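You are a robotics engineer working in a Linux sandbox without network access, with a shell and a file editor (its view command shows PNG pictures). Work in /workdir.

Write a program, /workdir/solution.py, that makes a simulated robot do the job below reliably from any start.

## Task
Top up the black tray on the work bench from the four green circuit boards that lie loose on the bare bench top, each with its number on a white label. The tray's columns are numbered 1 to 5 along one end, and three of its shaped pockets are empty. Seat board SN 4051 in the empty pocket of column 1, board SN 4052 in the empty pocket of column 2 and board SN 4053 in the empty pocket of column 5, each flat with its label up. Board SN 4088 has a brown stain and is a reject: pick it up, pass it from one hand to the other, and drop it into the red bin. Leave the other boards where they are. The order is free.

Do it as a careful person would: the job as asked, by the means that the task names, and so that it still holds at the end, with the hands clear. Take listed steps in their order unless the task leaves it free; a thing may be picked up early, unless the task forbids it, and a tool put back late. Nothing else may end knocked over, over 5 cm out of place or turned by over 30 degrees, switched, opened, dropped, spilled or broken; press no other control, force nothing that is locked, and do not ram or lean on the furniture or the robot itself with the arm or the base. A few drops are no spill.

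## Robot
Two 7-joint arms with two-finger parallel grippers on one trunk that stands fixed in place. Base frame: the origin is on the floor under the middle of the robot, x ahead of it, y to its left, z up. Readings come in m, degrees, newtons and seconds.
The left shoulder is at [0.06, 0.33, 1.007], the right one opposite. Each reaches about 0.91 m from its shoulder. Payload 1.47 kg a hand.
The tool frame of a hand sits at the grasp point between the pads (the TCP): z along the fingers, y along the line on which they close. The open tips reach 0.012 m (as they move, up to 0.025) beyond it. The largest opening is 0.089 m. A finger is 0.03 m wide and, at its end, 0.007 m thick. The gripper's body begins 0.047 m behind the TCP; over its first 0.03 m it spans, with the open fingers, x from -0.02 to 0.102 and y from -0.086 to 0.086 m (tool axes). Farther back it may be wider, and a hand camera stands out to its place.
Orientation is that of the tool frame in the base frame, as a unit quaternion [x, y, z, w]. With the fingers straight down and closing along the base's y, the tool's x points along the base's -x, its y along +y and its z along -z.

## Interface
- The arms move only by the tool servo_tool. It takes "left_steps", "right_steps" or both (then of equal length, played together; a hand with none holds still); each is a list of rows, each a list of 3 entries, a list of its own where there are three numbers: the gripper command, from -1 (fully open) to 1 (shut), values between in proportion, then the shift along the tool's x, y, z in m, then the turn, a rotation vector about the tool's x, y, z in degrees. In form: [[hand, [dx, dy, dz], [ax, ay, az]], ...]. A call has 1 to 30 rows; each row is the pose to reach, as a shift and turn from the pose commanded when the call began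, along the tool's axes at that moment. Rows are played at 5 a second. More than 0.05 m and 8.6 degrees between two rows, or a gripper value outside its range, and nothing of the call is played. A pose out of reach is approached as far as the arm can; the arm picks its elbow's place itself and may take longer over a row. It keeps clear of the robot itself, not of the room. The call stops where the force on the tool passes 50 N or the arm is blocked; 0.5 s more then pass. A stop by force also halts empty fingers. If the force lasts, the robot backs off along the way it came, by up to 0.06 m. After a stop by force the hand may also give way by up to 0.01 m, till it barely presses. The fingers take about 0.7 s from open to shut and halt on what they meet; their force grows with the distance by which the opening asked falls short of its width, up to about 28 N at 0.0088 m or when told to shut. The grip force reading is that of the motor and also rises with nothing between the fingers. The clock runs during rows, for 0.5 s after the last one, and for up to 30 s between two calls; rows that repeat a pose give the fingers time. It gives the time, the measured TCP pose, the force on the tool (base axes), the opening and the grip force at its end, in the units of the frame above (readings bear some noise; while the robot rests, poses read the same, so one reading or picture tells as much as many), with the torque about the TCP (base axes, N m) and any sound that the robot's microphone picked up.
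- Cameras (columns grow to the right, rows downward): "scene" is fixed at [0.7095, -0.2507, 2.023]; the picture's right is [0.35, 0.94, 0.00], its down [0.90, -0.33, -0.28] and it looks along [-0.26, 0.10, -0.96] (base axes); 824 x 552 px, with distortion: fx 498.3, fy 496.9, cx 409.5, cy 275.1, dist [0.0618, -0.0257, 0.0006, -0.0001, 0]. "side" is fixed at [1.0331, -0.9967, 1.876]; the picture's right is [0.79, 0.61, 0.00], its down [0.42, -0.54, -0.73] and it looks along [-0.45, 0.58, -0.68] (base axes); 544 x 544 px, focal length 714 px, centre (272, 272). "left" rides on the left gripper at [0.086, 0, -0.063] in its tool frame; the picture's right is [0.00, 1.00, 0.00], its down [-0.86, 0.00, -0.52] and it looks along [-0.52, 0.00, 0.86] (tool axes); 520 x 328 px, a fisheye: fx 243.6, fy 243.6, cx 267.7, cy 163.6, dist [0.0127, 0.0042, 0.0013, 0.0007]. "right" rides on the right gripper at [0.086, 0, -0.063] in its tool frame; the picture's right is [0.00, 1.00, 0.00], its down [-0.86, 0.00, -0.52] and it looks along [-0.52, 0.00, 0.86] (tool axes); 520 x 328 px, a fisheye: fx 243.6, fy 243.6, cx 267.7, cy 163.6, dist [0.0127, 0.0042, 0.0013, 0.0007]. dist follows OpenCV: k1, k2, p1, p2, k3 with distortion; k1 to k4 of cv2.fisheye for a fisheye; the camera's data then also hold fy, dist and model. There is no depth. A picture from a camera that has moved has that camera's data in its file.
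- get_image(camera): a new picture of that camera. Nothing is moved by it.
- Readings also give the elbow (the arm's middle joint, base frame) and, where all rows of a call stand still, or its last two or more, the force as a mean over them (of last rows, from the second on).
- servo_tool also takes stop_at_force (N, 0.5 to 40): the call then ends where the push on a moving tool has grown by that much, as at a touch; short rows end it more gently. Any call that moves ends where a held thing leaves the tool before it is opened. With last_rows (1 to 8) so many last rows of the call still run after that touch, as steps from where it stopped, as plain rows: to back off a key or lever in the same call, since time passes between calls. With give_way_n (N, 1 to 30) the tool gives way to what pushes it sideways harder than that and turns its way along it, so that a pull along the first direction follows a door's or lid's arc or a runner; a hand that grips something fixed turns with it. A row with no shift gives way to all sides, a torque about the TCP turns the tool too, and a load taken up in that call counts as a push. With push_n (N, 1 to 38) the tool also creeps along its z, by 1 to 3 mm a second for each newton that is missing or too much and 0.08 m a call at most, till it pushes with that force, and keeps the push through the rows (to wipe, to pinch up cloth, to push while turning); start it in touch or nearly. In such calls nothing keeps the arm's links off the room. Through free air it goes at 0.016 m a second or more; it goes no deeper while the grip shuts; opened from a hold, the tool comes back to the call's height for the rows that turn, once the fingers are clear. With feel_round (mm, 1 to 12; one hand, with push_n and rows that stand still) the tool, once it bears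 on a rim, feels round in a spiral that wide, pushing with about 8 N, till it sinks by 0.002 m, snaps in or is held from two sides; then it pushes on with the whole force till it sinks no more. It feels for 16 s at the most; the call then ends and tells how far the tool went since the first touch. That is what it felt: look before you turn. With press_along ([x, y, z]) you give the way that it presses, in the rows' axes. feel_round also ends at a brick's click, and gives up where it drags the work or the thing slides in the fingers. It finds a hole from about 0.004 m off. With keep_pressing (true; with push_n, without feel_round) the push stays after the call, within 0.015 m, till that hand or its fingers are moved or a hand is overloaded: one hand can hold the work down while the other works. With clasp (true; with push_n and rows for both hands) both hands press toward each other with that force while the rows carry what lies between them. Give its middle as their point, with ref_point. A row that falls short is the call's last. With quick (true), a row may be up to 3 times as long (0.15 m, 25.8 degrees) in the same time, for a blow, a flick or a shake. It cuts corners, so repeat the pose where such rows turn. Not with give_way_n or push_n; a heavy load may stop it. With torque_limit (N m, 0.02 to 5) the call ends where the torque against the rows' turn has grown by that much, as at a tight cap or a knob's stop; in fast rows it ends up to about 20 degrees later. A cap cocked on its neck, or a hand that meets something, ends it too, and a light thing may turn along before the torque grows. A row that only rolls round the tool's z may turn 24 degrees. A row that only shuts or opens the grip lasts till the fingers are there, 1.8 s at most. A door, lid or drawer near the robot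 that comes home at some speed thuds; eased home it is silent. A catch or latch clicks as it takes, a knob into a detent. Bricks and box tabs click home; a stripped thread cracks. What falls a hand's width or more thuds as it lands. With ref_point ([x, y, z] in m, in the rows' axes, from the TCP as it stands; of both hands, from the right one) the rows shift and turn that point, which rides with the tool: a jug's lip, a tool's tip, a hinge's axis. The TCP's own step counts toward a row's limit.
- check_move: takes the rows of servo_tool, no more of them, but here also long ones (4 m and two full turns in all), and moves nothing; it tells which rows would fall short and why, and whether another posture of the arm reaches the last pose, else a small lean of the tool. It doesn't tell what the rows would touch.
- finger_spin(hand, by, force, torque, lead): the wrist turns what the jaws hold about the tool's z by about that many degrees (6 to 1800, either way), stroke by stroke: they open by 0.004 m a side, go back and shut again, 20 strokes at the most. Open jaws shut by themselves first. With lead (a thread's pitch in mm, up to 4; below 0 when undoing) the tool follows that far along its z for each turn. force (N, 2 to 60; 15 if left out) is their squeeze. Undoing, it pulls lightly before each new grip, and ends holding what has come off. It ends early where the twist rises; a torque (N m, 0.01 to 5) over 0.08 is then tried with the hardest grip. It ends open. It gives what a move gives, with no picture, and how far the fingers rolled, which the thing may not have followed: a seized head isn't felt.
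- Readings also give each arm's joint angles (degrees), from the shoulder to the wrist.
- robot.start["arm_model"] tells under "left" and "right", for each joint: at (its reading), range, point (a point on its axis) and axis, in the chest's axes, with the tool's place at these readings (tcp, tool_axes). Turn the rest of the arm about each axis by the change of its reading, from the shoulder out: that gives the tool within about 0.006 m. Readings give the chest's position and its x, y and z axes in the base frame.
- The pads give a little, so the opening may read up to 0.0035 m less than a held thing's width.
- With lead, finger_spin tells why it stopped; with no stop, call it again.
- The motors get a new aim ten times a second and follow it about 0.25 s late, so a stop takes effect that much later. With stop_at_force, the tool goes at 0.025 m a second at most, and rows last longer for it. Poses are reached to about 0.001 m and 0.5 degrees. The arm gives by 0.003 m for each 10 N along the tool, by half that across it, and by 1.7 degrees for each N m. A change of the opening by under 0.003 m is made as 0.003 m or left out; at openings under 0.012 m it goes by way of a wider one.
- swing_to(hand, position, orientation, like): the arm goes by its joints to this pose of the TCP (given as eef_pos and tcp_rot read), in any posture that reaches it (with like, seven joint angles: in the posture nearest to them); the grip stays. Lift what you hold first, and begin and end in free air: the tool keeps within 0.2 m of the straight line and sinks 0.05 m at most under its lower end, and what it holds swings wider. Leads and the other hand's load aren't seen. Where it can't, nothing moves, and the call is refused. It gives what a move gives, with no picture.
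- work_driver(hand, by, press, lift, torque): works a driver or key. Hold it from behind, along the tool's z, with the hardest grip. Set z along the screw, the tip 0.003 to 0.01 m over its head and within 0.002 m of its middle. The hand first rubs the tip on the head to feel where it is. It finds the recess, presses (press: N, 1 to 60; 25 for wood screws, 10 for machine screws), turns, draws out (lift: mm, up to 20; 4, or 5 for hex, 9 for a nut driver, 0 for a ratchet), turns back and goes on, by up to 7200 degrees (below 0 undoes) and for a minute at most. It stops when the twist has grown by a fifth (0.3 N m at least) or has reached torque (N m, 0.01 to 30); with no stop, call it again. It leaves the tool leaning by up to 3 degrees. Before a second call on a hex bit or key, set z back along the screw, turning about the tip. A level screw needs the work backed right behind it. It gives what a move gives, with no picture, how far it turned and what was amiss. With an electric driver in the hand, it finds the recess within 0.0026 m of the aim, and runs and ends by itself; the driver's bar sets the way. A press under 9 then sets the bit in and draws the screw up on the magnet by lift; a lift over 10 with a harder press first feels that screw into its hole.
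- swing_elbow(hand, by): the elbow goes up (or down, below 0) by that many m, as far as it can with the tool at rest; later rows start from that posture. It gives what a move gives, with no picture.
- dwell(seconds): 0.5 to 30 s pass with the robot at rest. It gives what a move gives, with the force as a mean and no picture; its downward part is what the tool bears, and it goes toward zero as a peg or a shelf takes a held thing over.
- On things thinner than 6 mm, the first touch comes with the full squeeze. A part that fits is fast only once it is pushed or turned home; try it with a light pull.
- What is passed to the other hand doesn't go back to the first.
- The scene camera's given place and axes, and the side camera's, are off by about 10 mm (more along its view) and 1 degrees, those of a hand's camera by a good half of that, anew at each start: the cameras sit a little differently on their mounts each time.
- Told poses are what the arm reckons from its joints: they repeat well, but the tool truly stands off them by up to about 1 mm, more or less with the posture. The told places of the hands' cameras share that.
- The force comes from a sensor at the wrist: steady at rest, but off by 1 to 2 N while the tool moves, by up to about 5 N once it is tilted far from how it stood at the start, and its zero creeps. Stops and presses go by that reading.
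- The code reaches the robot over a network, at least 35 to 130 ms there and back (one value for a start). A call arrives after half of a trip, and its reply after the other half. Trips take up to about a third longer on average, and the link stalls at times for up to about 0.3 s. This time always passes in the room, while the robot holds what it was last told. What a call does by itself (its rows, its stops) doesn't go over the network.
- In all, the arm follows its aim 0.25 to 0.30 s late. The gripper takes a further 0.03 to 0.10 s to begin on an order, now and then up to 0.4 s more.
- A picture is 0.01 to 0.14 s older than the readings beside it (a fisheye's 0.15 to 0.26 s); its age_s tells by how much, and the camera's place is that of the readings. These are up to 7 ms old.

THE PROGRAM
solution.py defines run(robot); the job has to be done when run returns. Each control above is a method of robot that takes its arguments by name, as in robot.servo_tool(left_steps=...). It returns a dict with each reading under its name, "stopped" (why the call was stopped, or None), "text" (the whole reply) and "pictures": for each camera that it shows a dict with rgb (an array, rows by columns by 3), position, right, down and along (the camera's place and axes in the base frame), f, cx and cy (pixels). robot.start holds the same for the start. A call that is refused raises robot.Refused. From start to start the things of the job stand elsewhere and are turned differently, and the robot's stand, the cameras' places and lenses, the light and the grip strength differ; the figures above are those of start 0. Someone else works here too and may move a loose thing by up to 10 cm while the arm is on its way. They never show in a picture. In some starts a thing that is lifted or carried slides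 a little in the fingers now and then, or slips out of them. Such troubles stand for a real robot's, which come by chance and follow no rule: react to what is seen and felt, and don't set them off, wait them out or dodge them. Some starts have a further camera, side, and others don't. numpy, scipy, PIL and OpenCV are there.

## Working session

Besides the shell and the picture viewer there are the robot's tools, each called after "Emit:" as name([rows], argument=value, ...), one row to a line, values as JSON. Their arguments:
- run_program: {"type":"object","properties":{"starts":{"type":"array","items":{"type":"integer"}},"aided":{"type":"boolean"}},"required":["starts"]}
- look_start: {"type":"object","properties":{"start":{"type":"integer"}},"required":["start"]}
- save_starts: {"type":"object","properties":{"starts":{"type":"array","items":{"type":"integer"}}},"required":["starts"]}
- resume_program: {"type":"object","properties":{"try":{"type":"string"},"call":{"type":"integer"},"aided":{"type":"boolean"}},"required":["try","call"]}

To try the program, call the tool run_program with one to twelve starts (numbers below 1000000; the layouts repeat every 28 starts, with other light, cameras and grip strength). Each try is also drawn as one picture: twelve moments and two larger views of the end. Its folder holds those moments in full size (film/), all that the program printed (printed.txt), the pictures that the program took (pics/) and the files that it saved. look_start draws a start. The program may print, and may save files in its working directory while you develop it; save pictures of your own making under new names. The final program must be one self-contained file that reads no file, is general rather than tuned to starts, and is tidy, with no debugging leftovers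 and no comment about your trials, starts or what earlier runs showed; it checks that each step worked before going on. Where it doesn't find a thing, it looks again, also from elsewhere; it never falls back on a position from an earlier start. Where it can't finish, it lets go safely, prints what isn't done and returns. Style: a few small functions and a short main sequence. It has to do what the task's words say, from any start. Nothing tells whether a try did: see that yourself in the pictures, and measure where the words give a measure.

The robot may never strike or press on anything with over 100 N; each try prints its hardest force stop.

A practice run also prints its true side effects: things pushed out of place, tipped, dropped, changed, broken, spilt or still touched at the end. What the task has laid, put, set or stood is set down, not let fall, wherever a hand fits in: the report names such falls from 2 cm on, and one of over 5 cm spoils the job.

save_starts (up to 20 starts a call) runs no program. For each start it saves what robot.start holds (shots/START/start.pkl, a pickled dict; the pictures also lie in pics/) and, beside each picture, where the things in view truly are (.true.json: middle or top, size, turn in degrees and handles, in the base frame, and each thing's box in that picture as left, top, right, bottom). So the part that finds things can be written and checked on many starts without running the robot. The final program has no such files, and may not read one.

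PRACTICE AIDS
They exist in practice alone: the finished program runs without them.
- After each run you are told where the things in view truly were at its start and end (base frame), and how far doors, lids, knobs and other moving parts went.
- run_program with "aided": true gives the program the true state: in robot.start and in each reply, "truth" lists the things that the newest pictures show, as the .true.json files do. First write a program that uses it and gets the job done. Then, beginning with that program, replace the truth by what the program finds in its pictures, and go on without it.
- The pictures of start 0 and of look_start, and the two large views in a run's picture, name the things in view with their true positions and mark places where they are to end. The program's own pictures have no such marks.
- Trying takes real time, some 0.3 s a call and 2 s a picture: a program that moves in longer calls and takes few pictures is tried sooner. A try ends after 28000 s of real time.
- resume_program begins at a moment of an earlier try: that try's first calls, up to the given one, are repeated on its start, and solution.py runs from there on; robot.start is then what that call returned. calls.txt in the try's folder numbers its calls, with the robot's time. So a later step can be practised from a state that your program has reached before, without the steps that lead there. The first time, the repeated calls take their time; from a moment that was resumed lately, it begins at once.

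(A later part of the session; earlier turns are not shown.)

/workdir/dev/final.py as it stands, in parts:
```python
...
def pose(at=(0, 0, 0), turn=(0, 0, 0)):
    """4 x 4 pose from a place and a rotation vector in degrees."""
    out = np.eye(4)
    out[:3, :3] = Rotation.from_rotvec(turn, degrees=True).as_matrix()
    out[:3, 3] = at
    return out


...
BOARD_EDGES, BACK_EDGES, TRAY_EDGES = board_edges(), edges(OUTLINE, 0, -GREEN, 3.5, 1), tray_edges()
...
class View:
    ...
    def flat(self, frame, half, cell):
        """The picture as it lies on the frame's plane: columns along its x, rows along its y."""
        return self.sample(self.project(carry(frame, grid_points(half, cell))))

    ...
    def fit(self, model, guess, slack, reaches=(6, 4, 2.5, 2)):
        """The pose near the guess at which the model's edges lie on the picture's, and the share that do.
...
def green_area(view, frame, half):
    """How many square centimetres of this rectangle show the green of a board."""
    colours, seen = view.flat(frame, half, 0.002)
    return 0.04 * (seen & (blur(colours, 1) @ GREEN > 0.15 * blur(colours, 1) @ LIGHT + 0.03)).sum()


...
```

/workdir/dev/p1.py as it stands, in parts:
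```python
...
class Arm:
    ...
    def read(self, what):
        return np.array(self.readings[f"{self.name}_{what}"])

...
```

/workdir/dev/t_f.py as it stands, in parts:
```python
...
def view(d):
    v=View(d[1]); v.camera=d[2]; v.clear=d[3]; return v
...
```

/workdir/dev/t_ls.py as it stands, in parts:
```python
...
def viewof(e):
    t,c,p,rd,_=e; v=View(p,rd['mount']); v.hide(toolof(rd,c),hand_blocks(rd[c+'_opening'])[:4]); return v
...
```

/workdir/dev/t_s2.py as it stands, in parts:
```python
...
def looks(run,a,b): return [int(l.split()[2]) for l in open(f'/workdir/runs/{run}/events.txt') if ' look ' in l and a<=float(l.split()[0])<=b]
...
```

```bash
cd /workdir; cat dev/p4.py dev/p5.py
```

```text
# ---------------------------------------------------------------- the bench

CLUTTER_HEIGHT, MAP_CELL, MAP_HALF = 0.1, 0.004, (0.52, 0.96)


def clearance(taken):
    """For each cell of a map, how far it lies from the taken ones, specks aside; negative inside them."""
    taken = cv2.morphologyEx(np.uint8(taken), cv2.MORPH_OPEN, np.ones((5, 5)))
    return MAP_CELL * (cv2.distanceTransform(1 - taken, cv2.DIST_L2, 5) - cv2.distanceTransform(taken, cv2.DIST_L2, 5))


class Bench:
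    """What stands on the bench, as last seen."""

    def __init__(self):
        self.tray = self.ground = self.bin = self.clutter = self.last_place = None
        self.boards, self.pockets = [], {}

    @property
    def top(self):
        return self.tray[2, 3] - SEAT

    @property
    def foot(self):
        return self.tray @ pose((0.006, 0, -SEAT))

    def pocket(self, number):
        return self.tray @ CELLS[self.pockets[number]]

    def cell_of(self, board, slack=0.008):
        """The cell in whose pocket the board lies flat, if any."""
        for cell, place in CELLS.items():
            if np.all(np.abs(carry(inv(self.tray @ place) @ board, BOARD_CORNERS[::2]) - BOARD_CORNERS[::2]) < (slack + 0.004, slack + 0.004, slack)):
                return cell

    def update(self, view, tray):
        """Takes the bin, the boards on the bare top and all other things from the scene picture."""
        self.tray = tray
        ground = self.ground = pose(tray[:3, 3] - SEAT * UP, heading(tray) * UP)
        self.bin = spot_bin(view, ground[:3, 3], (0.7, 0.7))
        self.boards = [board for board in spot_boards(view, ground, MAP_HALF) if box_gap(board[:3, 3], self.foot, TRAY)[0] > 0]
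        colours, seen = view.flat(ground, MAP_HALF, MAP_CELL / 2)
        red, _, blue = cv2.split(np.log(blur(colours, 1.2)[::2, ::2].clip(0.03)))
        points = carry(ground, grid_points(MAP_HALF, MAP_CELL))
        unknown = cv2.erode(np.uint8(seen[::2, ::2]), np.ones((5, 5))) > 0
        for frame, size, margin in [(self.foot, TRAY, 0.03), (self.bin, BIN, 0.025)] + [(board, BOARD, 0.012) for board in self.boards]:
            unknown &= box_gap(points, frame, size)[0] > margin
        beside_tray = unknown & (box_gap(points, self.foot, (TRAY[0], TRAY[1] + 0.4, 0))[0] < 0)
        shade, tint = (value - np.percentile(value[beside_tray], 60) for value in (red, red - blue))
        sharp = (cv2.morphologyEx(shade, cv2.MORPH_GRADIENT, np.ones((3, 3))) > 0.17) & (cv2.dilate(tint, np.ones((5, 5))) < 0.2)
        taken = unknown & (sharp | (shade < -0.38) | (tint < -0.12))
        self.clutter = clearance(cv2.morphologyEx(np.uint8(taken), cv2.MORPH_CLOSE, np.ones((21, 21))))

    def single_out(self, board):
        """Stops counting this board among the things that are in the way."""
        self.boards = [other for other in self.boards if gap(other, board)[0] > 0.04]
        beside = box_gap(carry(self.ground, grid_points(MAP_HALF, MAP_CELL)), board, BOARD)[0]
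        self.clutter = clearance((self.clutter < 0) & (beside > 0.004))

    def gaps(self, points):
        """How far the points keep, sideways and upward, from the top, the tray's plate, its walls and each other thing."""
        cells = ((carry(inv(self.ground), points)[..., :2].clip(np.negative(MAP_HALF), MAP_HALF) + MAP_HALF) / MAP_CELL).round().astype(int)
        height = points[..., 2] - self.top
        return np.array([(0 * height - 1, height), box_gap(points, self.foot, (*TRAY[:2], SEAT + PLATE)), box_gap(points, self.foot, TRAY, 0.012),
                         (self.clutter[cells[..., 1], cells[..., 0]], height - CLUTTER_HEIGHT),
                         box_gap(points, self.bin, BIN, 0.004)] + [box_gap(points, board, BOARD) for board in self.boards])

    def low_way(self, tools, held, via):
        """The poses, shifted so that the held board goes by this point and passes just safely over what is in its way."""
        middles = (tools @ held)[:, :2, 3]
        corners = np.array([middles[0], middles[0] if via is None else via[:2], middles[-1]])
        far = np.cumsum([0, *norm(np.diff(corners, axis=0), axis=1) + 1e-6])
        tools[:, :2, 3] += np.transpose([np.interp(np.linspace(0, far[-1], len(tools)), far, line) for line in corners.T]) - middles
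        lifts = np.zeros(len(tools)) - 1
        for points, margin in ((hand_points(0.04), 0.012), (carry(held, BOARD_CORNERS), 0.028)):
            beside, above = self.gaps(carry_each(tools, points)).swapaxes(0, 1)
            lifts = np.maximum(lifts, np.where(beside < 0.018, margin - above, -1).max((0, 2)))
        lifts[[0, -1]] = lifts[[0, -1]].clip(0)
        steps = np.arange(len(tools))
        tools[:, 2, 3] = (tools[:, 2, 3] + lifts - 0.006 * np.abs(steps - steps[:, None])).max(1)
        return tools

    def tightness(self, points):
        """For each set of points, a cost that grows as it nears anything; what is only roughly known counts more."""
        gaps = self.gaps(points).max(1).min(-1)
        room = np.minimum(gaps[2], (gaps[4:].min(0) + 0.003) / 4)
        unsure = np.interp(gaps[3], (-0.02, -0.001, 0.003, 0.015), (24, 15, 4, 0), left=np.inf)
        return np.where((room > 0.0005) & (gaps[0] > -0.005) & (gaps[1] > -0.002), (0.003 / room) ** 2 + unsure, np.inf)

    def blindness(self, boards, grips):
        """For each board pose and grip, a cost for how much of the board is hidden from the hand's camera."""
        way = np.linspace(0.1, 0.7, 7)[:, None, None, None]
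        lines = way * carry_each(grips, [CAMERA]) + (1 - way) * (BOARD_CORNERS[4::2] * 0.9)
        return 6 * (self.gaps(carry_each(boards, lines))[2:].max(1).min((0, 2)) < 0).mean(-1)

    def planes(self, at):
        """Planes near this point on which a board may lie: flat on something, upside down, or leaning on the tray's wall."""
        x, y, _ = carry(inv(self.foot), at)
        levels = [pose((*at[:2], self.top + height)) for height in (0, SEAT + PLATE, BIN[2])]
        wall = self.foot @ pose((x, np.sign(y) * (TRAY[1] / 2 - 0.006), TRAY[2]), -90 * np.sign(y) * UP + 90 * UP)
        slopes = [wall @ pose(turn=(tilt, 0, 0)) for tilt in (-70, -55, -40, 20, 35, 50)]
        return levels + [level @ pose(0.011 * UP, (180, 0, 0)) for level in levels[:2]] + slopes

    def loose_board(self, view, at, open_cells):
        """The board near this point that the picture shows best, leaving out those in pockets other than these."""
        fits = [match_board(view, guess) for plane in self.planes(at) if view.faces(plane) == (plane[2, 2] > 0)
                for guess in spot_boards(view, plane, (0.14, 0.14), 0.4)]
        fits += [(self.tray @ place, 0.75) for cell, place in CELLS.items() if cell not in open_cells]
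        counted, found = [], []
        for board, share in sorted(fits, key=lambda fit: -fit[1]):
            ends = view.project(carry(board, [(-0.04, 0, 0), (0.04, 0, 0)]))
            if share > 0.52 and all(np.abs(ends - other).max() > 14 for other in counted):
                counted.append(ends)
                if self.cell_of(board, 0.011) in (None, *open_cells) and spot_boards(view, board, (0.003, 0.003), 0.5):
                    found.append((board, share - 3 * norm((board[:3, 3] - at)[:2])))
        return max(found, key=lambda fit: fit[1])[0] if found else None

    def free_places(self, board, distances):
        """Level poses round this board, on its support and away from the bench's edge, each with the room round it."""
        support = self.top + (SEAT + PLATE) * (box_gap(board[:3, 3], self.foot, TRAY)[0] < -0.006)
        places = np.array([(*board[:2, 3] + distance * np.array([np.cos(a), np.sin(a)]), support) for distance in distances for a in np.arange(8) * np.pi / 4])
        beside, above = self.gaps(places + 0.002 * UP).swapaxes(0, 1)
        room = np.minimum(np.where(above < 0, beside, 1).min(0), TRAY[0] / 2 - carry(inv(self.foot), places)[:, 0])
        return [(pose(places[k]), room[k]) for k in np.argsort(-room) if room[k] > 0.02]

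    def in_bin(self, view):
        """Whether the picture shows a board inside the bin and not across its rim."""
        rim = spot_bin(view, self.bin[:3, 3], (0.22, 0.22)) @ pose(BIN[2] * UP)
        inside, around = (green_area(view, rim, np.divide(BIN[:2], 2) + margin) for margin in (0.002, 0.016))
        return inside > 3 and around - inside < 1


# ---------------------------------------------------------------- grips

def tips_at(point, yaw, lean, opening):
    """Tool pose that puts the finger tips on this point; as it leans more, their lower corner."""
    corner = -0.015 * np.sign(lean)
    shift = corner * max(0, 1 - abs(lean) / 45) ** 2
    return pose(point) @ pointing_down(yaw) @ pose((shift, 0, 0), (0, lean, 0)) @ pose((-corner, 0, -tip_reach(opening)))


def aimed(at, distance, yaw, lean):
    """Tool pose whose camera has this point at that distance, a little above the middle of its picture."""
    turned = pointing_down(yaw, lean)
    return pose(at - carry(turned, CAMERA + distance * np.array([-0.326, 0, 0.946]))) @ turned


def stances(places, yaws, pitches):
    """Board poses over each place, turned and pitched, with their lowest corner at its height."""
    turns = [pose(turn=yaw * UP) @ pose(turn=(0, pitch, 0)) for yaw in yaws for pitch in pitches]
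    return np.array([place @ pose(-carry(turn, BOARD_CORNERS)[:, 2].min() * UP) @ turn for place in places for turn in turns])


# Ways to hold a board: the tool's pose on it, the width between the fingers, and a cost.
CONNECTOR_GRIPS = [(tips_at((*CONNECTOR, height), yaw, lean, width), width, cost + shallow + (lean / 25) ** 2)
                   for yaw, width, cost in ((0, 0.035, 0), (90, 0.018, 1), (-90, 0.018, 1), (180, 0.035, 2))
                   for lean in range(-30, 50, 10) for height, shallow in ((0.007, 0), (0.0095, 3))]
UNDERSIDE_GRIPS = [(pose(turn=(180, 0, 0)) @ tips_at(point, yaw, 55, width), width, 0)
                   for point, yaw, width in (((0.024, 0, -0.009), 180, 0.058), ((-0.026, 0.0095, -0.009), 0, 0.039))]
EDGE_GRIP = pose((0.012 + tip_reach(BOARD[1]), 0, 0.001)) @ pointing_down(180, 90)


# ---------------------------------------------------------------- the job

Plan = collections.namedtuple("Plan", "cost arm board grip width goal")


class Job:
    """The steps of the job, and what is still to do."""

    def __init__(self, robot):
        readings = dict(robot.start)
        self.robot, self.bench = robot, Bench()
        self.arms = [Arm(robot, readings, self.bench, name) for name in ("left", "right")]
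        self.todo, self.places, self.setbacks, self.passed_to = set(NUMBERS), [], 0, None
        self.ahead, self.failed_surveys, self.chance = 0, 0, np.random.default_rng(0)

    def other(self, arm):
        return self.arms[arm is self.arms[0]]

    def easiest(self, costs, what):
        """Index of the lowest cost; after setbacks, other good choices get their turn."""
        costs = np.array(costs) + self.chance.uniform(0, 0.3 * min(self.setbacks, 6), np.shape(costs))
        if not np.isfinite(costs).any():
            raise Trouble(f"there is no way to {what}")
        return np.unravel_index(costs.argmin(), costs.shape)

    def strain(self, arm, tools, openings):
        """For each tool pose, a cost for how tight and awkward it is; infinite where the hand cannot be."""
        shape, tools = np.shape(tools)[:-2], np.reshape(tools, (-1, 4, 4))
        costs = self.bench.tightness(np.array([carry(tool, hand_points(opening)) for tool, opening in zip(tools, np.broadcast_to(openings, shape).flat)]))
        if np.isfinite(costs).any():
            costs[np.isfinite(costs)] += arm.effort(tools[np.isfinite(costs)])
        return costs.reshape(shape)

    def park(self, arm, spin=0):
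        """Takes the arm aside, clear of the bench and of the scene camera's view."""
        arm.travel(arm.placed(self.ahead - 90 * arm.sense, 0.33, BENCH_HEIGHT + 0.3, 0, 0, spin))

    def look_at(self, at, distances):
        """A picture of this point, taken by the handier camera from one of these distances."""
        views = [(distance, aimed(at, distance, yaw, lean)) for distance in distances for yaw in range(0, 360, 24) for lean in (-10, 0, 15, 30, 45)]
        distances, tools = zip(*[view for view in views if carry(view[1], hand_points(0.089))[:, 2].min() > at[2] + 0.02])
        side, choice = self.easiest([self.strain(arm, tools, 0.089) + (10 * np.array(distances)) ** 4 + [1.5 * far + abs(spin) / 400 for _, far, *_, spin in map(arm.polar, tools)]
                                     for arm in self.arms], "look there")
        arm = self.arms[side]
        self.park(self.other(arm))
        if arm.grip > -1:
            arm.set_opening(0.089)
        arm.reach(tools[choice])
        return arm.look()

    def overview(self, eye):
        """A picture of the whole bench, by this arm's camera or else the scene camera, and roughly where it shows the tray."""
        for arm in self.arms:
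            for spin in (0, 60, -60, 120):
                if arm.gauged < 0.75 and arm.grip == -1:
                    self.park(arm, spin)
                    arm.look()
            self.park(arm)
        if eye:
            eye.set_opening(0.089)
            eye.travel(eye.placed(self.ahead + 35 * eye.sense, 0.37, BENCH_HEIGHT + 0.35, 0, 0, 180 - 35 * eye.sense))
        view = eye.look() if eye else View(self.robot.get_image(camera="scene")["pictures"]["scene"])
        return view, spot_tray(view, pose((0.55, 0, BENCH_HEIGHT + SEAT)), (0.6, 0.95))

    def survey(self):
        """Finds the tray, its empty pockets and the bin, and lists the places where a loose board may lie."""
        bench, eye = self.bench, (None, None, *self.arms)[self.failed_surveys % 4]
        self.failed_surveys += 1
        view, rough = self.overview(eye)
        ahead = heading(rough @ pose(turn=180 * UP))
        if abs(ahead - self.ahead) > 8:
            self.ahead = ahead
            view, rough = self.overview(eye)
        bench.update(view, rough)
        tray = fit_tray(self.look_at(carry(rough, (0.1, 0, 0)), [0.23]), rough)
        view.camera = tray @ inv(rough) @ view.camera
        bench.update(view, tray)
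        bench.pockets = bench.pockets or empty_pockets(view, tray)
        if self.passed_to and self.binned():
            self.done(REJECT)
        seen = sorted((board[:3, 3] for board in bench.boards), key=lambda at: box_gap(at, bench.foot, TRAY)[0] + self.chance.uniform(0, 0.02 * self.setbacks))
        elsewhere = carry(tray, [(0.12, -0.1, 0), (0.12, 0.1, 0), (0.16, -0.3, 0), (-0.05, 0.3, 0), (0.16, -0.55, 0), (-0.05, 0.1, 0), (0.16, 0.3, 0), (-0.15, 0.45, 0)])
        self.places = [at for at in (bench.last_place, *seen, *elsewhere) if at is not None]
        bench.last_place, self.failed_surveys = None, 0

    def binned(self):
        return self.bench.in_bin(self.look_at(self.bench.bin[:3, 3] + BIN[2] * UP, [0.2]))

    def open_cells(self):
        return [cell for number, cell in self.bench.pockets.items() if number in self.todo]

    def done(self, number):
        self.todo.discard(number)
        self.bench.last_place = None
        if number == REJECT:
            self.passed_to = None

    def identify(self, board):
        """The board's exact pose from close by, and its number; none for a board in a pocket that is settled."""
        misfits = np.array([0 if number in self.todo else 0.5 for number in NUMBERS])
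        for _ in range(3):
            view = self.look_at(carry(board, (0.02, 0.004, 0)), (0.105, 0.12, 0.135, 0.15, 0.18))
            board = fit_board(view, [board])
            if self.bench.cell_of(board) not in (None, *self.open_cells()):
                return board, None
            misfits = misfits + read_label(view, board)
            if np.diff(np.sort(misfits))[0] > 0.15:
                return board, NUMBERS[misfits.argmin()]
            self.setbacks += 1
        raise Trouble("the label cannot be read")

    def drops(self):
        """Poses low in the bin in which to let the reject go, and their costs."""
        goals = stances([self.bench.bin @ pose(height * UP) for height in (0.02, 0.04, 0.065)], (0, 180), (0, -45, -65))
        return goals, np.repeat([0, 2, 6], 6)

    def meetings(self, taker):
        """Poses low over the tray in which this arm can take the board by its edges, and their costs."""
        places = [pose(carry(self.bench.tray, (x, y, PLATE + 0.03))) for x in (0.15, 0.07) for y in (-0.08, 0, 0.08)]
        goals = stances(places, 90 * (taker is self.arms[0]) - 90 * (taker is self.arms[1]) + np.arange(-60, 61, 20), (-25, -45))
        costs = self.strain(taker, goals @ EDGE_GRIP, 0.089) + taker.effort(goals @ EDGE_GRIP @ pose(-0.1 * UP))
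        costs += 8 * np.maximum(0.62, [taker.polar(goal)[1] for goal in goals]) - 5
        costs += self.strain(taker, self.drops()[0] @ EDGE_GRIP, 0.068).min()
        return goals[np.argsort(costs)[:16]], np.sort(costs)[:16]

    def goals(self, arm, board, number):
        """Where this arm may take the board, and the costs; a board without a number lies upside down."""
        if number is None:
            return stances([place for place, _ in self.bench.free_places(board, (0.04, 0.1))[:3]] or [board], range(0, 360, 30), (-70, 70)), 0
        if number != REJECT:
            return np.array([self.bench.pocket(number) @ pose(0.008 * UP)]), 0
        return self.drops() if arm is self.passed_to else self.meetings(self.other(arm))

    def plan(self, arm, board, number, boards):
        """The best way for this arm to take the board from one of these poses, which come with costs."""
        grips, widths, costs = map(np.array, zip(*(CONNECTOR_GRIPS if number else UNDERSIDE_GRIPS)))
        if number == REJECT and arm is not self.passed_to:
            costs = np.where(carry_each(grips, hand_points(0.04))[..., 0].max(1) < 0.085, costs, np.inf)
        poses, extra = map(np.array, zip(*boards))
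        starts = self.strain(arm, poses[:, None] @ grips, widths + 0.016) + self.bench.blindness(poses, grips) + costs + extra[:, None]
        good = np.argsort(starts.min(0))[:12 if number == REJECT else None]
        if not np.isfinite(starts).any():
            return Plan(np.inf, arm, *[None] * 4)
        goals, costs = self.goals(arm, board, number)
        ends = self.strain(arm, goals @ grips[good, None], widths[good, None] + 0.01) + self.bench.blindness(goals, grips[good]).T + costs
        totals = starts[:, good, None] + ends
        start, grip, goal = self.easiest(totals.clip(max=99), "take the board")
        return Plan(totals[start, grip, goal], arm, poses[start], grips[good[grip]], widths[good[grip]], goals[goal])

    def hover(self, arm, board, grip, opening):
        """Brings the hand over its place on the board, and gives the board's pose as seen from there."""
        self.park(self.other(arm))
        arm.travel(board @ grip)
        arm.set_opening(opening)
        arm.reach(pose(0.025 * UP) @ board @ grip)
        seen = fit_board(arm.look(), [board])
        if not near(board, seen, 0.01, 10):
            raise Trouble("the board is not where it was expected")
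        return seen

    def slide(self, board, goal, worth=np.inf):
        """Slides the board to the goal under a finger tip, if that costs less than it is worth; tells whether it did."""
        at = carry(board, (0.006, 0.004, 0.004 * (board[2, 2] > 0)))
        tools = np.array([tips_at(at, yaw, lean, 0) for yaw in range(0, 360, 30) for lean in (0, -15, 15, 30, 48)])
        shift = pose(np.append(goal[:2, 3], board[2, 3]), (heading(goal) - heading(board)) * UP) @ pose(-board[:3, 3])
        costs = [self.strain(arm, [tools, shift @ tools], 0).max(0) + [0, 1, 1, 2, 4] * 12 for arm in self.arms]
        if np.min(costs) >= worth:
            return False
        side, choice = self.easiest(costs, "slide the board")
        arm, grip = self.arms[side], inv(board) @ tools[choice]
        tool = self.hover(arm, board, grip, 0) @ grip
        self.bench.last_place = goal[:3, 3]
        arm.move(pose(-0.015 * UP) @ tool, touch=3)
        arm.move(shift @ pose(-0.001 * UP) @ arm.tool, touch=12, push_n=6, press_along=(-arm.tool[2, :3]).tolist())
        arm.move(pose(0.03 * UP) @ arm.tool)
        self.places.insert(0, goal[:3, 3])
        return True

    def make_room(self, board, number, arms, cost):
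        """Slides a board that costs this much to take to a better place, if there is one; tells whether it did."""
        if number in COLUMNS and near(board, self.bench.pocket(number), 0.015, 15):
            return self.slide(board, self.bench.pocket(number))
        level = pose(turn=heading(board) * UP) @ (np.eye(4) if number else pose(0.011 * UP, (180, 0, 0)))
        places = [(place, 7 - 50 * min(room, 0.08) + 100 * max(0, min(arm.polar(place)[1] for arm in arms) - 0.8))
                  for place, room in self.bench.free_places(board, [0.045])]
        freed = [(place @ pose(turn=turn * UP) @ level, extra + abs(turn) / 30)
                 for place, extra in sorted(places, key=lambda pair: pair[1])[:4] for turn in (0, -35, 35)]
        if not freed:
            return False
        better = min((self.plan(arm, board, number, freed) for arm in arms), key=lambda plan: plan.cost)
        return better.cost <= cost and self.slide(board, better.board if better.cost < np.inf else freed[0][0], cost)

    def pick(self, plan):
        """Lifts the board as planned, and checks how it is held."""
        arm = plan.arm
        board = self.hover(arm, plan.board, plan.grip, plan.width + 0.016)
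        if not arm.move(board @ plan.grip, touch=4) and not near(arm.tool, board @ plan.grip, 0.003, 3):
            raise Trouble("the fingers met something")
        self.bench.last_place = board[:3, 3]
        arm.take(board, plan.width)
        arm.move(pose(0.028 * UP) @ arm.tool)
        if board[2, 2] > 0:
            arm.check_hold()

    def convey(self, arm, goal):
        """Carries the board to above a pose over the tray, crossing the wall squarely."""
        tray = self.bench.tray
        arm.travel(goal @ inv(arm.held), carry(tray, carry(inv(tray), (arm.tool @ arm.held)[:3, 3]).clip((0, -0.13, 0), (0.168, 0.13, 0))))
        arm.refuge = arm.tool

    def align(self, arm, number):
        """Measures board and pocket in one picture; gives the board's pose and the camera's place, from the pocket."""
        view = arm.check_hold()
        view.hide(arm.tool @ arm.held, [BOARD_CORNERS])
        self.bench.tray = fit_tray(view, self.bench.tray)
        back = inv(self.bench.pocket(number))
        return back @ arm.tool @ arm.held, carry(back, view.camera[:3, 3])

    def seat(self, arm, number):
        """Lowers the board into its pocket till the finger tips meet the tray, and lets it go.

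        If it lands on the rim, its height is known, and with that how far off it was seen."""
        def above(height):
            return self.bench.pocket(number) @ pose(height * UP - miss) @ inv(arm.held)

        miss = np.zeros(3)
        self.convey(arm, self.bench.pocket(number) @ pose(0.025 * UP))
        self.align(arm, number)
        for tries in range(8):
            arm.move(above(0.025), touch=4)
            if not near(self.align(arm, number)[0], pose(0.025 * UP - miss), 0.0025, 2):
                continue
            bottom = above(PLATE - carry(inv(arm.held), hand_blocks(arm.read("opening")))[..., 2].min())
            arm.move(bottom, touch=3)
            if arm.tool[2, 3] < bottom[2, 3] + 0.0035:
                break
            board, camera = self.align(arm, number)
            ray = board[:3, 3] - camera
            miss = ray / ray[2] * np.clip(PLATE - carry(board, BOARD_CORNERS)[:, 2].min(), -0.003, 0.003)
            miss = (miss + self.chance.uniform(-0.0003, 0.0003, 3) * tries) * (1, 1, 0)
        else:
            raise Trouble(f"board SN {number} does not go into its pocket")
        arm.release()
        arm.move(pose(0.03 * UP) @ arm.tool)
        pocket = self.bench.pocket(number)
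        board = fit_board(self.look_at(pocket[:3, 3], (0.135, 0.15, 0.18)), [pocket, pocket @ pose(0.008 * UP)])
        if self.bench.cell_of(board, 0.005) != self.bench.pockets[number]:
            raise Trouble(f"board SN {number} does not lie flat in its pocket")

    def hand_over(self, giver, meeting):
        """The other hand takes the board by its edges, from the label's end."""
        taker = self.other(giver)
        self.convey(giver, meeting)
        taker.set_opening(0.089)
        taker.travel(giver.tool @ giver.held @ EDGE_GRIP @ pose(-0.1 * UP))
        giver.check_hold()
        board = giver.tool @ giver.held
        taker.move(board @ EDGE_GRIP @ pose(-0.045 * UP))
        if not taker.move(board @ EDGE_GRIP, touch=5):
            raise Trouble("the taking hand met something")
        taker.take(board, BOARD[1])
        giver.release(0.016)
        if taker.read("opening") > BOARD[1] - 0.004:
            self.passed_to = taker
        giver.move(giver.tool @ pose(-0.05 * UP))
        self.park(giver)
        taker.check_hold()

    def discard(self, arm):
        """Lets the board go low inside the bin."""
        def low():
            goals, costs = self.drops()
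            tools = goals @ inv(arm.held)
            return tools[self.easiest(self.strain(arm, tools, 0.068) + costs + [gap(arm.tool, tool)[1] / 90 for tool in tools], "reach the bin")]

        arm.travel(pose(0.07 * UP) @ low())
        view = arm.look()
        view.hide(arm.tool @ arm.held, [BOARD_CORNERS])
        self.bench.bin = spot_bin(view, self.bench.bin[:3, 3], (0.22, 0.22))
        arm.reach(low())
        arm.release()
        self.park(arm)
        if not self.binned():
            raise Trouble("the reject is not in the bin")

    def turn_over(self, arm, goal):
        """Stands the board on one end, leaning label up, and lets it lie down."""
        arm.travel(goal @ inv(arm.held))
        arm.move(pose(-0.01 * UP) @ goal @ inv(arm.held), touch=3)
        arm.release(0.05)
        arm.move(pose(0.05 * UP) @ arm.tool)
        self.places.insert(0, goal[:3, 3])

    def handle(self, board):
        """Takes one loose board a step further: frees it, turns it over, seats it or discards it."""
        bench = self.bench
        bench.single_out(board)
        board, number = self.identify(board) if board[2, 2] > 0 else (board, None)
        if bench.cell_of(board):
            return self.done(number) if bench.cell_of(board) == bench.pockets.get(number) else None
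        arms = [self.passed_to] if self.passed_to and number not in COLUMNS else self.arms
        plan = min((self.plan(arm, board, number, [(board, 0)]) for arm in arms), key=lambda plan: plan.cost)
        if plan.cost > 8 and self.make_room(board, number, arms, plan.cost):
            return
        if plan.cost == np.inf:
            raise Trouble("the board cannot be taken where it lies")
        self.pick(plan)
        if number is None:
            return self.turn_over(plan.arm, plan.goal)
        if number != REJECT:
            self.seat(plan.arm, number)
        else:
            if plan.arm is not self.passed_to:
                self.hand_over(plan.arm, plan.goal)
            self.discard(self.passed_to)
        self.done(number)

    def step(self):
        """Looks at the next place, and handles the board that lies there."""
        if not self.places:
            return self.survey()
        at = np.append(self.places.pop(0)[:2], self.bench.top + 0.03)
        board = self.bench.loose_board(self.look_at(at, [0.2]), at, self.open_cells())
        if board is not None and (REJECT in self.todo or box_gap(board[:3, 3], self.bench.bin, BIN)[0] > 0):
            self.handle(board)

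    def let_go(self):
        """Sets down a board that is still held, at the last safe place, and lifts both hands clear."""
        for arm in sorted(self.arms, key=lambda arm: arm.held is not None):
            if arm.held is not None:
                arm.travel(arm.refuge)
                arm.move(pose(-0.06 * UP) @ arm.refuge, touch=3)
            if arm.grip == 1:
                arm.release(0.012)
            self.park(arm)

    def attempt(self, action, tries=1):
        """Tells whether the action worked; each failure calls for a new survey."""
        for _ in range(tries):
            try:
                action()
                return True
            except (Trouble, self.robot.Refused) as trouble:
                print(f"Setback: {trouble}")
                self.places, self.setbacks = [], self.setbacks + 1
        return False


def run(robot):
    job = Job(robot)
    for _ in range(70):
        if job.todo and not job.attempt(job.step):
            job.attempt(job.let_go, tries=3)
    job.attempt(job.let_go, tries=3)
    for number in sorted(job.todo):
        print(f"Not done: board SN {number}")
```

```bash
cd /workdir; cat dev/w.py; cat dev/lib.py; cat dev/t_x.py; cat dev/ed.py; cat dev/t_s2.py | head -40; cat dev/ev.sh
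```

```text
# ---- development only
import pickle, sys, time as _time
LOG, EV, JOB = [], [], []
BLIND = False
def _six(T): return np.r_[T[:3, 3] * 1000, turn_of(T)].round(1)
def _who():
    f, names = sys._getframe(2), []
    while f and len(names) < 12: names.append(f.f_code.co_name); f = f.f_back
    return [n for n in names if not n.startswith('_') and n not in ('look', 'call', 'move', '<genexpr>', 'inner', 'run')]
def ev(*a):
    EV.append(f"{JOB[0].arms[0].readings['time_s']:6.1f} " + ' '.join(map(str, a))); open('events.txt', 'w').write('\n'.join(EV) + '\n')
class _Robot:
    n = 0
    def __init__(s, r): s.r = r
    def __getattr__(s, k): return getattr(s.r, k)
    def get_image(s, camera):
        s.last = s.r.get_image(camera=camera)
        if camera == 'scene':
            if BLIND: s.last['pictures']['scene']['rgb'] = np.random.randint(90, 100, s.last['pictures']['scene']['rgb'].shape).astype(np.uint8)
            LOG.append(('scene', 'scene', s.last['pictures']['scene'], {}, s.last.get('truth'))); ev('look', len(LOG) - 1, 'scene')
        return s.last
def _wrap(owner, name, after=None, before=None):
    old = getattr(owner, name) if owner else globals()[name]
    def inner(*a, **k):
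        if before: before(*a, **k)
        out = old(*a, **k)
        if after: after(out, *a, **k)
        return out
    if owner: setattr(owner, name, inner)
    else: globals()[name] = inner
def _look(v, self):
    who = _who()
    LOG.append((who[0], self.name, v.lens, {'mount': self.mount, 'held': self.held, 'tray': JOB[0].bench.tray, 'who': who, **{k: x for k, x in self.readings.items() if k not in ('pictures', 'truth', 'text', 'arm_model')}}, self.robot.last.get('truth')))
    ev('look', len(LOG) - 1, self.name, who[:3], 'gauged', round(self.gauged, 2))
_call = Arm.call
def _c(self, method, **kw):
    z = self.read('elbow')[2]
    try: s = _call(self, method, **kw)
    finally:
        r = self.readings
        if r['stopped'] or 'heard' in r['text'] or 'sound' in r['text']: ev('STOP', self.name, _who()[:3], str(r['stopped'])[:70], self.read('contact_force'), self.read('eef_pos'), [l for l in r['text'].split('\n') if 'sound' in l or 'heard' in l])
    if method == 'swing_elbow': ev('ELBOW', self.name, z, self.read('elbow')[2], self.read('joint angles'), r['text'][:80].replace('\n', ' '))
    if _who()[0] == 'set_opening' and self.grip == 1: ev('opening', self.name, self.read('opening'), self.read('contact_force'))
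    return s
Arm.call = _c
def _lean(g): return f"{round(heading(g))}/{round(np.degrees(np.arcsin(g[2, 0])))}"
def _init(o, s, r):
    JOB.append(s)
    if r.start['time_s'] > 5: s.bench.pockets = {'4051': (1, 1), '4052': (1, 2), '4053': (0, 5)}; s.todo = {'4053'}
_wrap(Job, '__init__', _init)
_wrap(Arm, 'look', _look)
_wrap(Arm, 'swing', before=lambda s, g: (ev('SWING', s.name, _who()[:4], s.polar(s.tool).round(2), s.polar(g).round(2), s.read('joint angles')), print('SWING')))
_wrap(Arm, 'arc', before=lambda s, g, v, l: l and ev('LEAN', s.name, l, s.polar(s.tool).round(2)))
_wrap(Job, 'pick', before=lambda s, p: ev('PICK', p.arm.name, _six(p.board), _lean(p.grip), round(p.cost, 1), 'goal', _six(inv(s.bench.tray) @ p.goal)))
_wrap(Job, 'slide', before=lambda s, b, g, *a: ev('SLIDE', _six(b), _six(g)), after=lambda o, *a: ev('slid', o))
_wrap(Job, 'align', lambda o, *a: ev('align', _six(o[0])))
_wrap(Job, 'identify', lambda o, *a: ev('IDENT', o[1], _six(o[0])))
_wrap(Job, 'done', lambda o, s, n: (ev('DONE', n), print('done', n, round(s.arms[0].readings['time_s']))))
_wrap(Job, 'survey', lambda o, s: ev('survey tray', _six(s.bench.tray), 'bin', _six(s.bench.bin), 'boards', [list(_six(b)[[0, 1, 5]].astype(int).tolist()) for b in s.bench.boards]))
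_wrap(Job, 'hand_over', lambda o, *a: ev('PASSED'))
_wrap(Bench, 'loose_board', lambda o, s, v, at, c: ev('loose', (at * 1000).round(), None if o is None else _six(o)))
_wrap(None, 'read_label', lambda m, *a: ev('read', (m - m.min()).round(2)))
_wrap(Trouble, '__init__', lambda o, s, m: ev('TROUBLE', m, _who()[:4]))
LAST = []
_wrap(None, 'fit_board', lambda o, v, g: LAST.append((v, o)))
def _v(o, s, a, n):
    m = read_label(*LAST[-1]); ev('SEATED', n, _six(inv(s.bench.pocket(n)) @ LAST[-1][1]))
    if NUMBERS[m.argmin()] != n: print('WRONG NUMBER?', n, m)
_wrap(Job, 'seat', _v)
_hold = Arm.check_hold
def _h(self):
    old = self.held; v = _hold(self); ev('hold change', _six(inv(old) @ self.held), 'share', round(match_board(v, self.tool @ self.held)[1], 2)); return v
Arm.check_hold = _h
_step = Job.step
def _s(self):
    if self.arms[0].readings['time_s'] > 1100 + 400 * (self.robot.start['time_s'] < 5): self.todo and print('TIME', self.todo); self.todo = set(); return
    _step(self)
Job.step = _s
_run = run
def run(robot):
    np.set_printoptions(suppress=True, linewidth=200)
    try: _run(_Robot(robot))
    finally: pickle.dump(LOG, open('log.pkl', 'wb'))
from util import *
for _k in range(6): exec(open(f'/workdir/dev/p{_k}.py').read())
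np.set_printoptions(precision=4,suppress=True,linewidth=160)
def u8(a): return np.clip(a,0,255).astype(np.uint8)
def toolof(rd,h): return pose(rd[h+'_eef_pos'],Rotation.from_quat(rd[h+'_tcp_rot']).as_rotvec(degrees=True))
def six(T): return np.r_[T[:3,3]*1000,turn_of(T)].round(1)
def draw(v,model,frame,s=2,reach=2):
    im=cv2.resize(u8(v.rgb*200*(0.6+0.4*v.clear[...,None])),None,fx=s,fy=s,interpolation=cv2.INTER_CUBIC)
    n,o,st,seen=v.edge_offsets(model,frame,reach); px=v.project(carry(frame,model[:,0]))
    for p,a,b,c in zip(px,o,st,seen):
        if c: cv2.circle(im,tuple(int(round(x)) for x in (p+.5)*s-.5),1,(0,0,255) if abs(a)<.9 and b>.01 else (255,0,0),-1)
    return im
def truetray(T):
    t=[t for t in T if t['name']=='station tray pocket B1'][0]
    return pose(t['top'],(0,0,t['yaw']-90))@inv(CELLS[1,1])
def log(run): return pickle.load(open(f'/workdir/runs/{run}/log.pkl','rb'))
def trueboards(T): return [pose((*t['centre'][:2],t['foot_top_z'][0]),(0,0,t['yaw']-90)) for t in T if t['name']=='circuit board' and 'centre' in t]
def pic(p): return {**{k:(np.array(v) if isinstance(v,list) else v) for k,v in json.load(open(p+'.json')).items()},'rgb':cv2.imread(p+'.png')[...,::-1].copy()}
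def scenebench(n,b=None):
    s=start(n); T=truth(n); b=b or Bench(); v=View(s['pictures']['scene'])
    rough=spot_tray(v,pose((.55,0,.88+SEAT)),(.6,.95)); tray=truetray(T); v.camera=tray@inv(rough)@v.camera
    b.update(v,tray); b.pockets={'4051':(1,1),'4052':(1,2),'4053':(0,5)}; b.rough=rough
    return b,v,T
from t_s2 import *
ims=[]; run='020_start202'; L=log(run); E=open(f'/workdir/runs/{run}/events.txt').read().split('\n')
ts=[float(l.split()[0]) for l in E if 'TROUBLE the board is not' in l][1:4]
for t in ts:
  for i in looks(run,t-32,t+.01)[-2:]:
    v=viewof(L[i]); best=max((match_board(v,pose((.765,-.492,.891),(0,0,y))@pose(turn=(180,0,0))) for y in (112,-68,-112,68)),key=lambda f:f[1]); print(i,L[i][0],six(best[0]),heading(best[0]),best[1])
    ims.append(draw(v,BACK_EDGES,best[0],1))
save('g',grid(ims,2))
class Ed:
    def __init__(s,f): s.f=f; s.s=open(f).read()
    def rep(s,a,b):
        assert s.s.count(a)==1,(s.s.count(a),a); s.s=s.s.replace(a,b); return s
    def span(s,a,b,new):
        i=s.s.index(a); j=s.s.index(b,i) if b else len(s.s); s.s=s.s[:i]+new+s.s[j:]; return s
    def save(s): open(s.f,'w').write(s.s)
from t_ls import *
def looks(run,a,b): return [int(l.split()[2]) for l in open(f'/workdir/runs/{run}/events.txt') if ' look ' in l and a<=float(l.split()[0])<=b]
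if __name__=='__main__':
  ims=[]
  for run,ts in (('014_start16',(186.3,188.1,573.4,575.6)),('014_start3',(255.8,257.8,260.5)),('014_start20',(285.4,374.2))):
    L=log(run)
    for t in ts:
        i=looks(run,t-.01,t+.01)[0]; v=viewof(L[i]); rd=L[i][3]; tool=toolof(rd,L[i][1])
        if rd['held'] is not None: print(run,i,t,'board',six(tool@rd['held']),'tray',six(rd['tray']),'mount',six(rd['mount']))
        im=L[i][2]['rgb'].copy(); cv2.putText(im,f'{run[4:]} {i}',(5,20),0,.6,(255,255,0),2); ims.append(im)
  save('g',grid(ims,3))
# ev.sh run [from to]: condensed events
grep -v ' look ' /workdir/runs/$1/events.txt | awk -v a=${2:-0} -v b=${3:-99999} '$1>=a && $1<=b' | sed 's/  */ /g; s/stopped in row \([0-9]*\) ([a-z]* hand): the force on the tool changed by as much/touch\1/; s/, .handle.\(, .step.\)*//' | cut -c1-170
```

```bash
cd /workdir/dev; cat > t_x.py <<'E'
from t_s2 import *
run='020_start202'; L=log(run); E=open(f'/workdir/runs/{run}/events.txt').read().split('\n')
ts=[float(l.split()[0]) for l in E if 'TROUBLE the board is not' in l][1:6]
def mb(view,guess,tilt,slack):
    M=BACK_EDGES.copy(); M[:,0,2]+=tilt*M[:,0,0]
    board, share = view.fit(M, guess, slack, (14, 10, 6, 4, 2.5, 2))
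    patch=board@pose((0.016,0,0)); seen=view.flat(patch,(.024,.024),.002)[1]
    return six(board), round(share,2), round(green_area(view,patch,(.024,.024)),1), round(.04*seen.sum(),1)
for t in ts:
  for i in looks(run,t-32,t+.01)[-2:]:
    v=viewof(L[i]); g=pose((.765,-.492,.891),(0,0,-68))@pose(turn=(180,0,0))
    print(i,L[i][0])
    for tilt,slack in ((0,[5,5,.5,.5,.5,5]),(.07,[5,5,.5,.5,.5,5]),(0,[5,5,2,2,4,5])):
        print('   ',tilt,slack,*mb(v,g,tilt,slack))
E
python t_x.py; sh ev.sh 020_start202 | head -60; tail -20 ../runs/020_start202/printed.txt; ls ../runs/020_start202
```

```text
21 look_at
    0 [5, 5, 0.5, 0.5, 0.5, 5] [ 763.9 -486.   891.  -148.9  101.     0. ] 0.76 24.8 24.8
    0.07 [5, 5, 0.5, 0.5, 0.5, 5] [ 764.8 -488.6  891.  -149.1  100.6    0.2] 0.93 24.6 24.6
    0 [5, 5, 2, 2, 4, 5] [ 764.8 -488.6  890.9 -146.7   98.9    4.5] 0.93 24.8 24.8
22 hover
    0 [5, 5, 0.5, 0.5, 0.5, 5] [ 765.5 -490.   891.  -149.6   99.9    0. ] 0.75 13.8 13.8
    0.07 [5, 5, 0.5, 0.5, 0.5, 5] [ 765.6 -490.5  891.3 -149.4  100.3    0. ] 1.0 13.8 13.8
    0 [5, 5, 2, 2, 4, 5] [ 765.7 -490.5  892.  -147.1   98.7    4.3] 1.0 13.8 13.8
25 look_at
    0 [5, 5, 0.5, 0.5, 0.5, 5] [ 765.6 -489.3  891.3 -148.9  101.    -0. ] 1.0 25.0 25.0
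    0.07 [5, 5, 0.5, 0.5, 0.5, 5] [ 765.9 -489.9  891.4 -149.2  100.5   -0.2] 0.94 25.0 25.0
    0 [5, 5, 2, 2, 4, 5] [ 765.6 -489.6  892.5 -147.7  100.     1.9] 1.0 25.0 25.0
26 hover
    0 [5, 5, 0.5, 0.5, 0.5, 5] [ 765.2 -490.5  891.  -149.5  100.     0. ] 0.71 11.6 11.6
    0.07 [5, 5, 0.5, 0.5, 0.5, 5] [ 765.3 -490.8  891.3 -149.4  100.2    0.1] 1.0 11.8 11.8
    0 [5, 5, 2, 2, 4, 5] [ 765.4 -490.9  892.  -147.1   98.7    4.5] 1.0 11.8 11.8
29 look_at
    0 [5, 5, 0.5, 0.5, 0.5, 5] [ 765.6 -489.1  890.9 -148.7  101.2    0.1] 1.0 25.0 25.0
    0.07 [5, 5, 0.5, 0.5, 0.5, 5] [ 765.8 -489.9  891.2 -149.2  100.5   -0.1] 0.94 25.0 25.0
    0 [5, 5, 2, 2, 4, 5] [ 765.7 -489.7  891.5 -147.2   99.3    3.6] 0.96 25.0 25.0
30 hover
    0 [5, 5, 0.5, 0.5, 0.5, 5] [ 765.3 -491.3  890.9 -149.1  100.8    0.1] 1.0 12.3 12.3
    0.07 [5, 5, 0.5, 0.5, 0.5, 5] [ 765.2 -491.3  891.1  149.4 -100.4    0.1] 1.0 12.2 12.2
    0 [5, 5, 2, 2, 4, 5] [ 765.3 -491.3  891.1 -148.2   99.8    3.1] 1.0 12.2 12.2
33 look_at
    0 [5, 5, 0.5, 0.5, 0.5, 5] [ 765.1 -490.2  891.  -149.1  100.8    0. ] 1.0 25.0 25.0
    0.07 [5, 5, 0.5, 0.5, 0.5, 5] [ 765.3 -490.8  891.1 -149.1  100.8   -0. ] 0.95 25.0 25.0
    0 [5, 5, 2, 2, 4, 5] [ 765.3 -490.6  891.5 -147.6   99.7    3.4] 0.98 25.0 25.0
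34 hover
    0 [5, 5, 0.5, 0.5, 0.5, 5] [ 765.4 -491.5  891.  -149.   100.9    0.1] 0.98 12.1 12.1
    0.07 [5, 5, 0.5, 0.5, 0.5, 5] [ 765.3 -491.4  891.2  149.3 -100.4    0.1] 1.0 12.0 12.0
    0 [5, 5, 2, 2, 4, 5] [ 765.3 -491.5  891.4 -148.2   99.8    3. ] 1.0 12.1 12.1
37 look_at
    0 [5, 5, 0.5, 0.5, 0.5, 5] [ 765.  -489.5  890.8 -149.2  100.6    0.1] 0.99 25.0 25.0
    0.07 [5, 5, 0.5, 0.5, 0.5, 5] [ 765.3 -490.2  890.8 -149.1  100.7    0.1] 0.96 25.0 25.0
    0 [5, 5, 2, 2, 4, 5] [ 765.2 -490.1  890.3 -147.4   99.6    3.6] 0.98 25.0 25.0
38 hover
    0 [5, 5, 0.5, 0.5, 0.5, 5] [ 765.1 -491.2  890.9 -149.2  100.6    0. ] 0.85 12.3 12.3
    0.07 [5, 5, 0.5, 0.5, 0.5, 5] [ 765.1 -491.2  891.2 -149.3  100.5    0.1] 1.0 12.4 12.4
    0 [5, 5, 2, 2, 4, 5] [ 765.1 -491.4  891.7 -146.8   98.8    4.7] 1.0 12.4 12.4
 31.2 survey tray [ 665.4 -183.1 911.6 -0.1 -1.2 179.6] bin [ 458.4 -480.1 880.6 0. 0. 0. ] boards [[680, -567, 77], [439, 115, -78], [583, 165, 47], [536, 264, 173]]
 47.1 loose [439. 115. 911.] [440.1 109.5 882.1 2.9 -1.9 -78.9]
 57.5 TROUBLE the board is not where it was expected ['fit_board', 'identify']
 75.3 survey tray [ 665.9 -183.6 912.3 -0.2 -1.2 179.6] bin [ 458.9 -480.6 881.3 0. 0. 0. ] boards [[681, -567, 77], [419, 199, -78], [584, 165, 47], [537, 264, 173]]
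 91.8 loose [584. 165. 911.] [584.9 162.1 883. 1. 3.4 48. ]
 104.3 read [1.28 0. 0.95 2.5 ]
 104.3 IDENT 4052 [584. 163.4 880.4 0.5 -0.8 48. ]
 104.3 PICK right [584. 163.4 880.4 0.5 -0.8 48. ] -90/40 6.9 goal [ 56. -73.5 8. 0. 0. -0. ]
 131.7 opening right 0.0172 [-0.2 0.1 0. ]
 132.9 hold change [ 0.6 -0.2 0.1 0.6 1. 0.4] share 0.85
 141.5 hold change [-0.7 -1.2 2. 0. 0.9 -0.1] share 0.82
 141.5 align [-1.7 -1.9 44.2 -0.3 2.1 -0.3]
 143.7 hold change [0. 0.2 0.4 0.2 0. 0.1] share 0.83
 143.7 align [ 0. 0.6 25.1 -0.2 0. -0.1]
 158.4 read [0.35 0. 0.24 1.33]
 158.4 SEATED 4052 [-1.4 1.1 -1.1 -0.3 0. -0.7]
 158.4 DONE 4052
 164.8 loose [ 681. -568. 910.] [ 686.5 -569.5 883. -0.3 1.9 76.7]
 176.9 read [0.46 0.34 0. 1.84]
 176.9 IDENT 4053 [ 684.2 -570.9 879.9 -0.1 -0.9 76.4]
 176.9 PICK right [ 684.2 -570.9 879.9 -0.1 -0.9 76.4] 180/40 5.4 goal [168. 147. 8. 0. -0. -0.]
 191.7 opening right 0.0352 [-0.5 0. 2.2]
 192.8 hold change [-0.4 -0.4 0.1 -1.1 -2.6 0.7] share 0.84
 196.9 TROUBLE the board slipped out of the right hand ['travel', 'convey', 'seat']
 196.9 STOP right ['travel', 'convey', 'seat'] stopped in row 10 (right hand): the held thing left the tool; the comm [-0.4 0. -0.4] [ 0.6955 -0.386 1.0212] []
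 216.5 survey tray [ 666.5 -184.6 912.6 -0.8 -1. 179.4] bin [ 456.5 -481.6 881.6 0. 0. 0. ] boards [[424, 199, -84], [539, 263, 173], [770, -506, -162], [765, -470, -96]]
 222.4 loose [ 667. -365. 912.] [ 763.3 -484.8 892.6 -149.1 100.7 0. ]
 222.4 SLIDE [ 763.3 -484.8 892.6 -149.1 100.7 0. ] [ 763.3 -529.8 892.6 172.6 -51.2 -0. ]
 229.9 opening right 0.0 [ 0. 0.2 -0.4]
 234.4 TROUBLE the board is not where it was expected ['fit_board', 'hover', 'slide', 'make_room']
 256.5 survey tray [ 667. -183.9 912.7 -0.6 -1.1 179.6] bin [ 460. -480.9 881.7 0. 0. 0. ] boards [[423, 198, -84], [538, 264, 173], [772, -505, -162], [767, -469, -96]]
 266.0 loose [ 773. -506. 912.] [ 765.5 -489.4 892.8 -148.9 101. 0.1]
 266.0 SLIDE [ 765.5 -489.4 892.8 -148.9 101. 0.1] [ 765.5 -534.4 892.7 172.4 -51.6 -0. ]
 272.1 opening right 0.0 [ 0.1 0. -0.2]
 276.7 TROUBLE the board is not where it was expected ['fit_board', 'hover', 'slide', 'make_room']
 298.2 survey tray [ 666.4 -183.8 912.2 -0.2 -1.2 179.8] bin [ 462.4 -480.8 881.2 0. 0. 0. ] boards [[418, 197, -78], [535, 263, 173], [773, -502, -156], [767, -466, -96]
 306.1 loose [ 768. -466. 911.] [ 765.3 -488.8 892.1 -148.9 101. 0.2]
 306.1 SLIDE [ 765.3 -488.8 892.1 -148.9 101. 0.2] [ 765.3 -533.8 892.2 172.4 -51.6 -0. ]
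 314.8 opening right 0.0 [-0.7 0.1 -0.3]
 319.4 TROUBLE the board is not where it was expected ['fit_board', 'hover', 'slide', 'make_room']
 341.9 survey tray [ 665.1 -185.1 911.4 -0.2 -1.2 179.3] bin [ 455.1 -482.1 880.4 0. 0. 0. ] boards [[420, 198, -78], [538, 263, 173], [769, -504, -156], [763, -468, -96]
 349.8 loose [ 764. -468. 910.] [ 765.1 -490.1 891.4 -149.1 100.8 0. ]
 349.8 SLIDE [ 765.1 -490.1 891.4 -149.1 100.8 0. ] [ 765.1 -535.1 891.4 172.5 -51.3 -0. ]
 356.7 opening right 0.0 [-0.5 -0.1 -0.1]
 361.3 TROUBLE the board is not where it was expected ['fit_board', 'hover', 'slide', 'make_room']
 382.1 survey tray [ 665.6 -184.9 911.7 -0.6 -1. 179.4] bin [ 455.6 -481.9 880.7 0. 0. 0. ] boards [[423, 198, -84], [538, 263, 173], [770, -507, -162], [764, -471, -96]]
 388.2 loose [ 765. -471. 911.] [ 765. -489.3 891.5 -149.2 100.5 0. ]
 388.2 SLIDE [ 765. -489.3 891.5 -149.2 100.5 0. ] [ 765. -534.3 891.7 172.6 -51. -0. ]
 394.2 opening right 0.0 [-0.4 -0.2 -0.2]
 398.8 TROUBLE the board is not where it was expected ['fit_board', 'hover', 'slide', 'make_room']
 421.4 survey tray [ 665.6 -184.8 911.9 -0.4 -1. 179.3] bin [ 455.6 -481.8 880.9 0. 0. 0. ] boards [[421, 199, -78], [539, 263, 173], [769, -507, -162], [764, -471, -96]]
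 430.6 loose [ 764. -471. 911.] [ 765.6 -489.3 891.8 -148.7 101.2 0.1]
 430.6 SLIDE [ 765.6 -489.3 891.8 -148.7 101.2 0.1] [ 765.6 -534.3 891.9 172.4 -51.8 -0. ]
 436.3 opening right 0.0 [-0.7 -0.2 -0.4]
 440.9 TROUBLE the board is not where it was expected ['fit_board', 'hover', 'slide', 'make_room']
 462.1 survey tray [ 666.2 -186.7 910.9 -0.4 -1. -179.7] bin [ 462.2 -483.7 879.9 0. 0. 0. ] boards [[418, 190, -83], [535, 253, 174], [775, -507, -155], [769, -471, -95]
 479.8 loose [ 769. -471. 910.] [ 765.5 -489.9 891.1 149.3 -100.6 -0. ]
 479.8 SLIDE [ 765.5 -489.9 891.1 149.3 -100.6 -0. ] [ 765.5 -534.9 890.9 172.6 -51. -0. ]
 486.0 opening right 0.0 [-0.1 -0.1 0. ]
 490.6 TROUBLE the board is not where it was expected ['fit_board', 'hover', 'slide', 'make_room']
Setback: the board is not where it was expected
Setback: the board slipped out of the left hand
done 4088 756
Setback: the board is not where it was expected
Setback: the board is not where it was expected
done 4051 917
Setback: the board is not where it was expected
Setback: the board is not where it was expected
Setback: the board is not where it was expected
Setback: the board is not where it was expected
Setback: the board is not where it was expected
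Setback: the board is not where it was expected
Setback: the board is not where it was expected
Setback: the board is not where it was expected
Setback: the board is not where it was expected
Setback: the board is not where it was expected
Setback: the board is not where it was expected
Setback: the board is not where it was expected
Setback: the board is not where it was expected
TIME {'4053'}
calls.txt
events.txt
film
film.png
log.pkl
pics
printed.txt
solution.py
```

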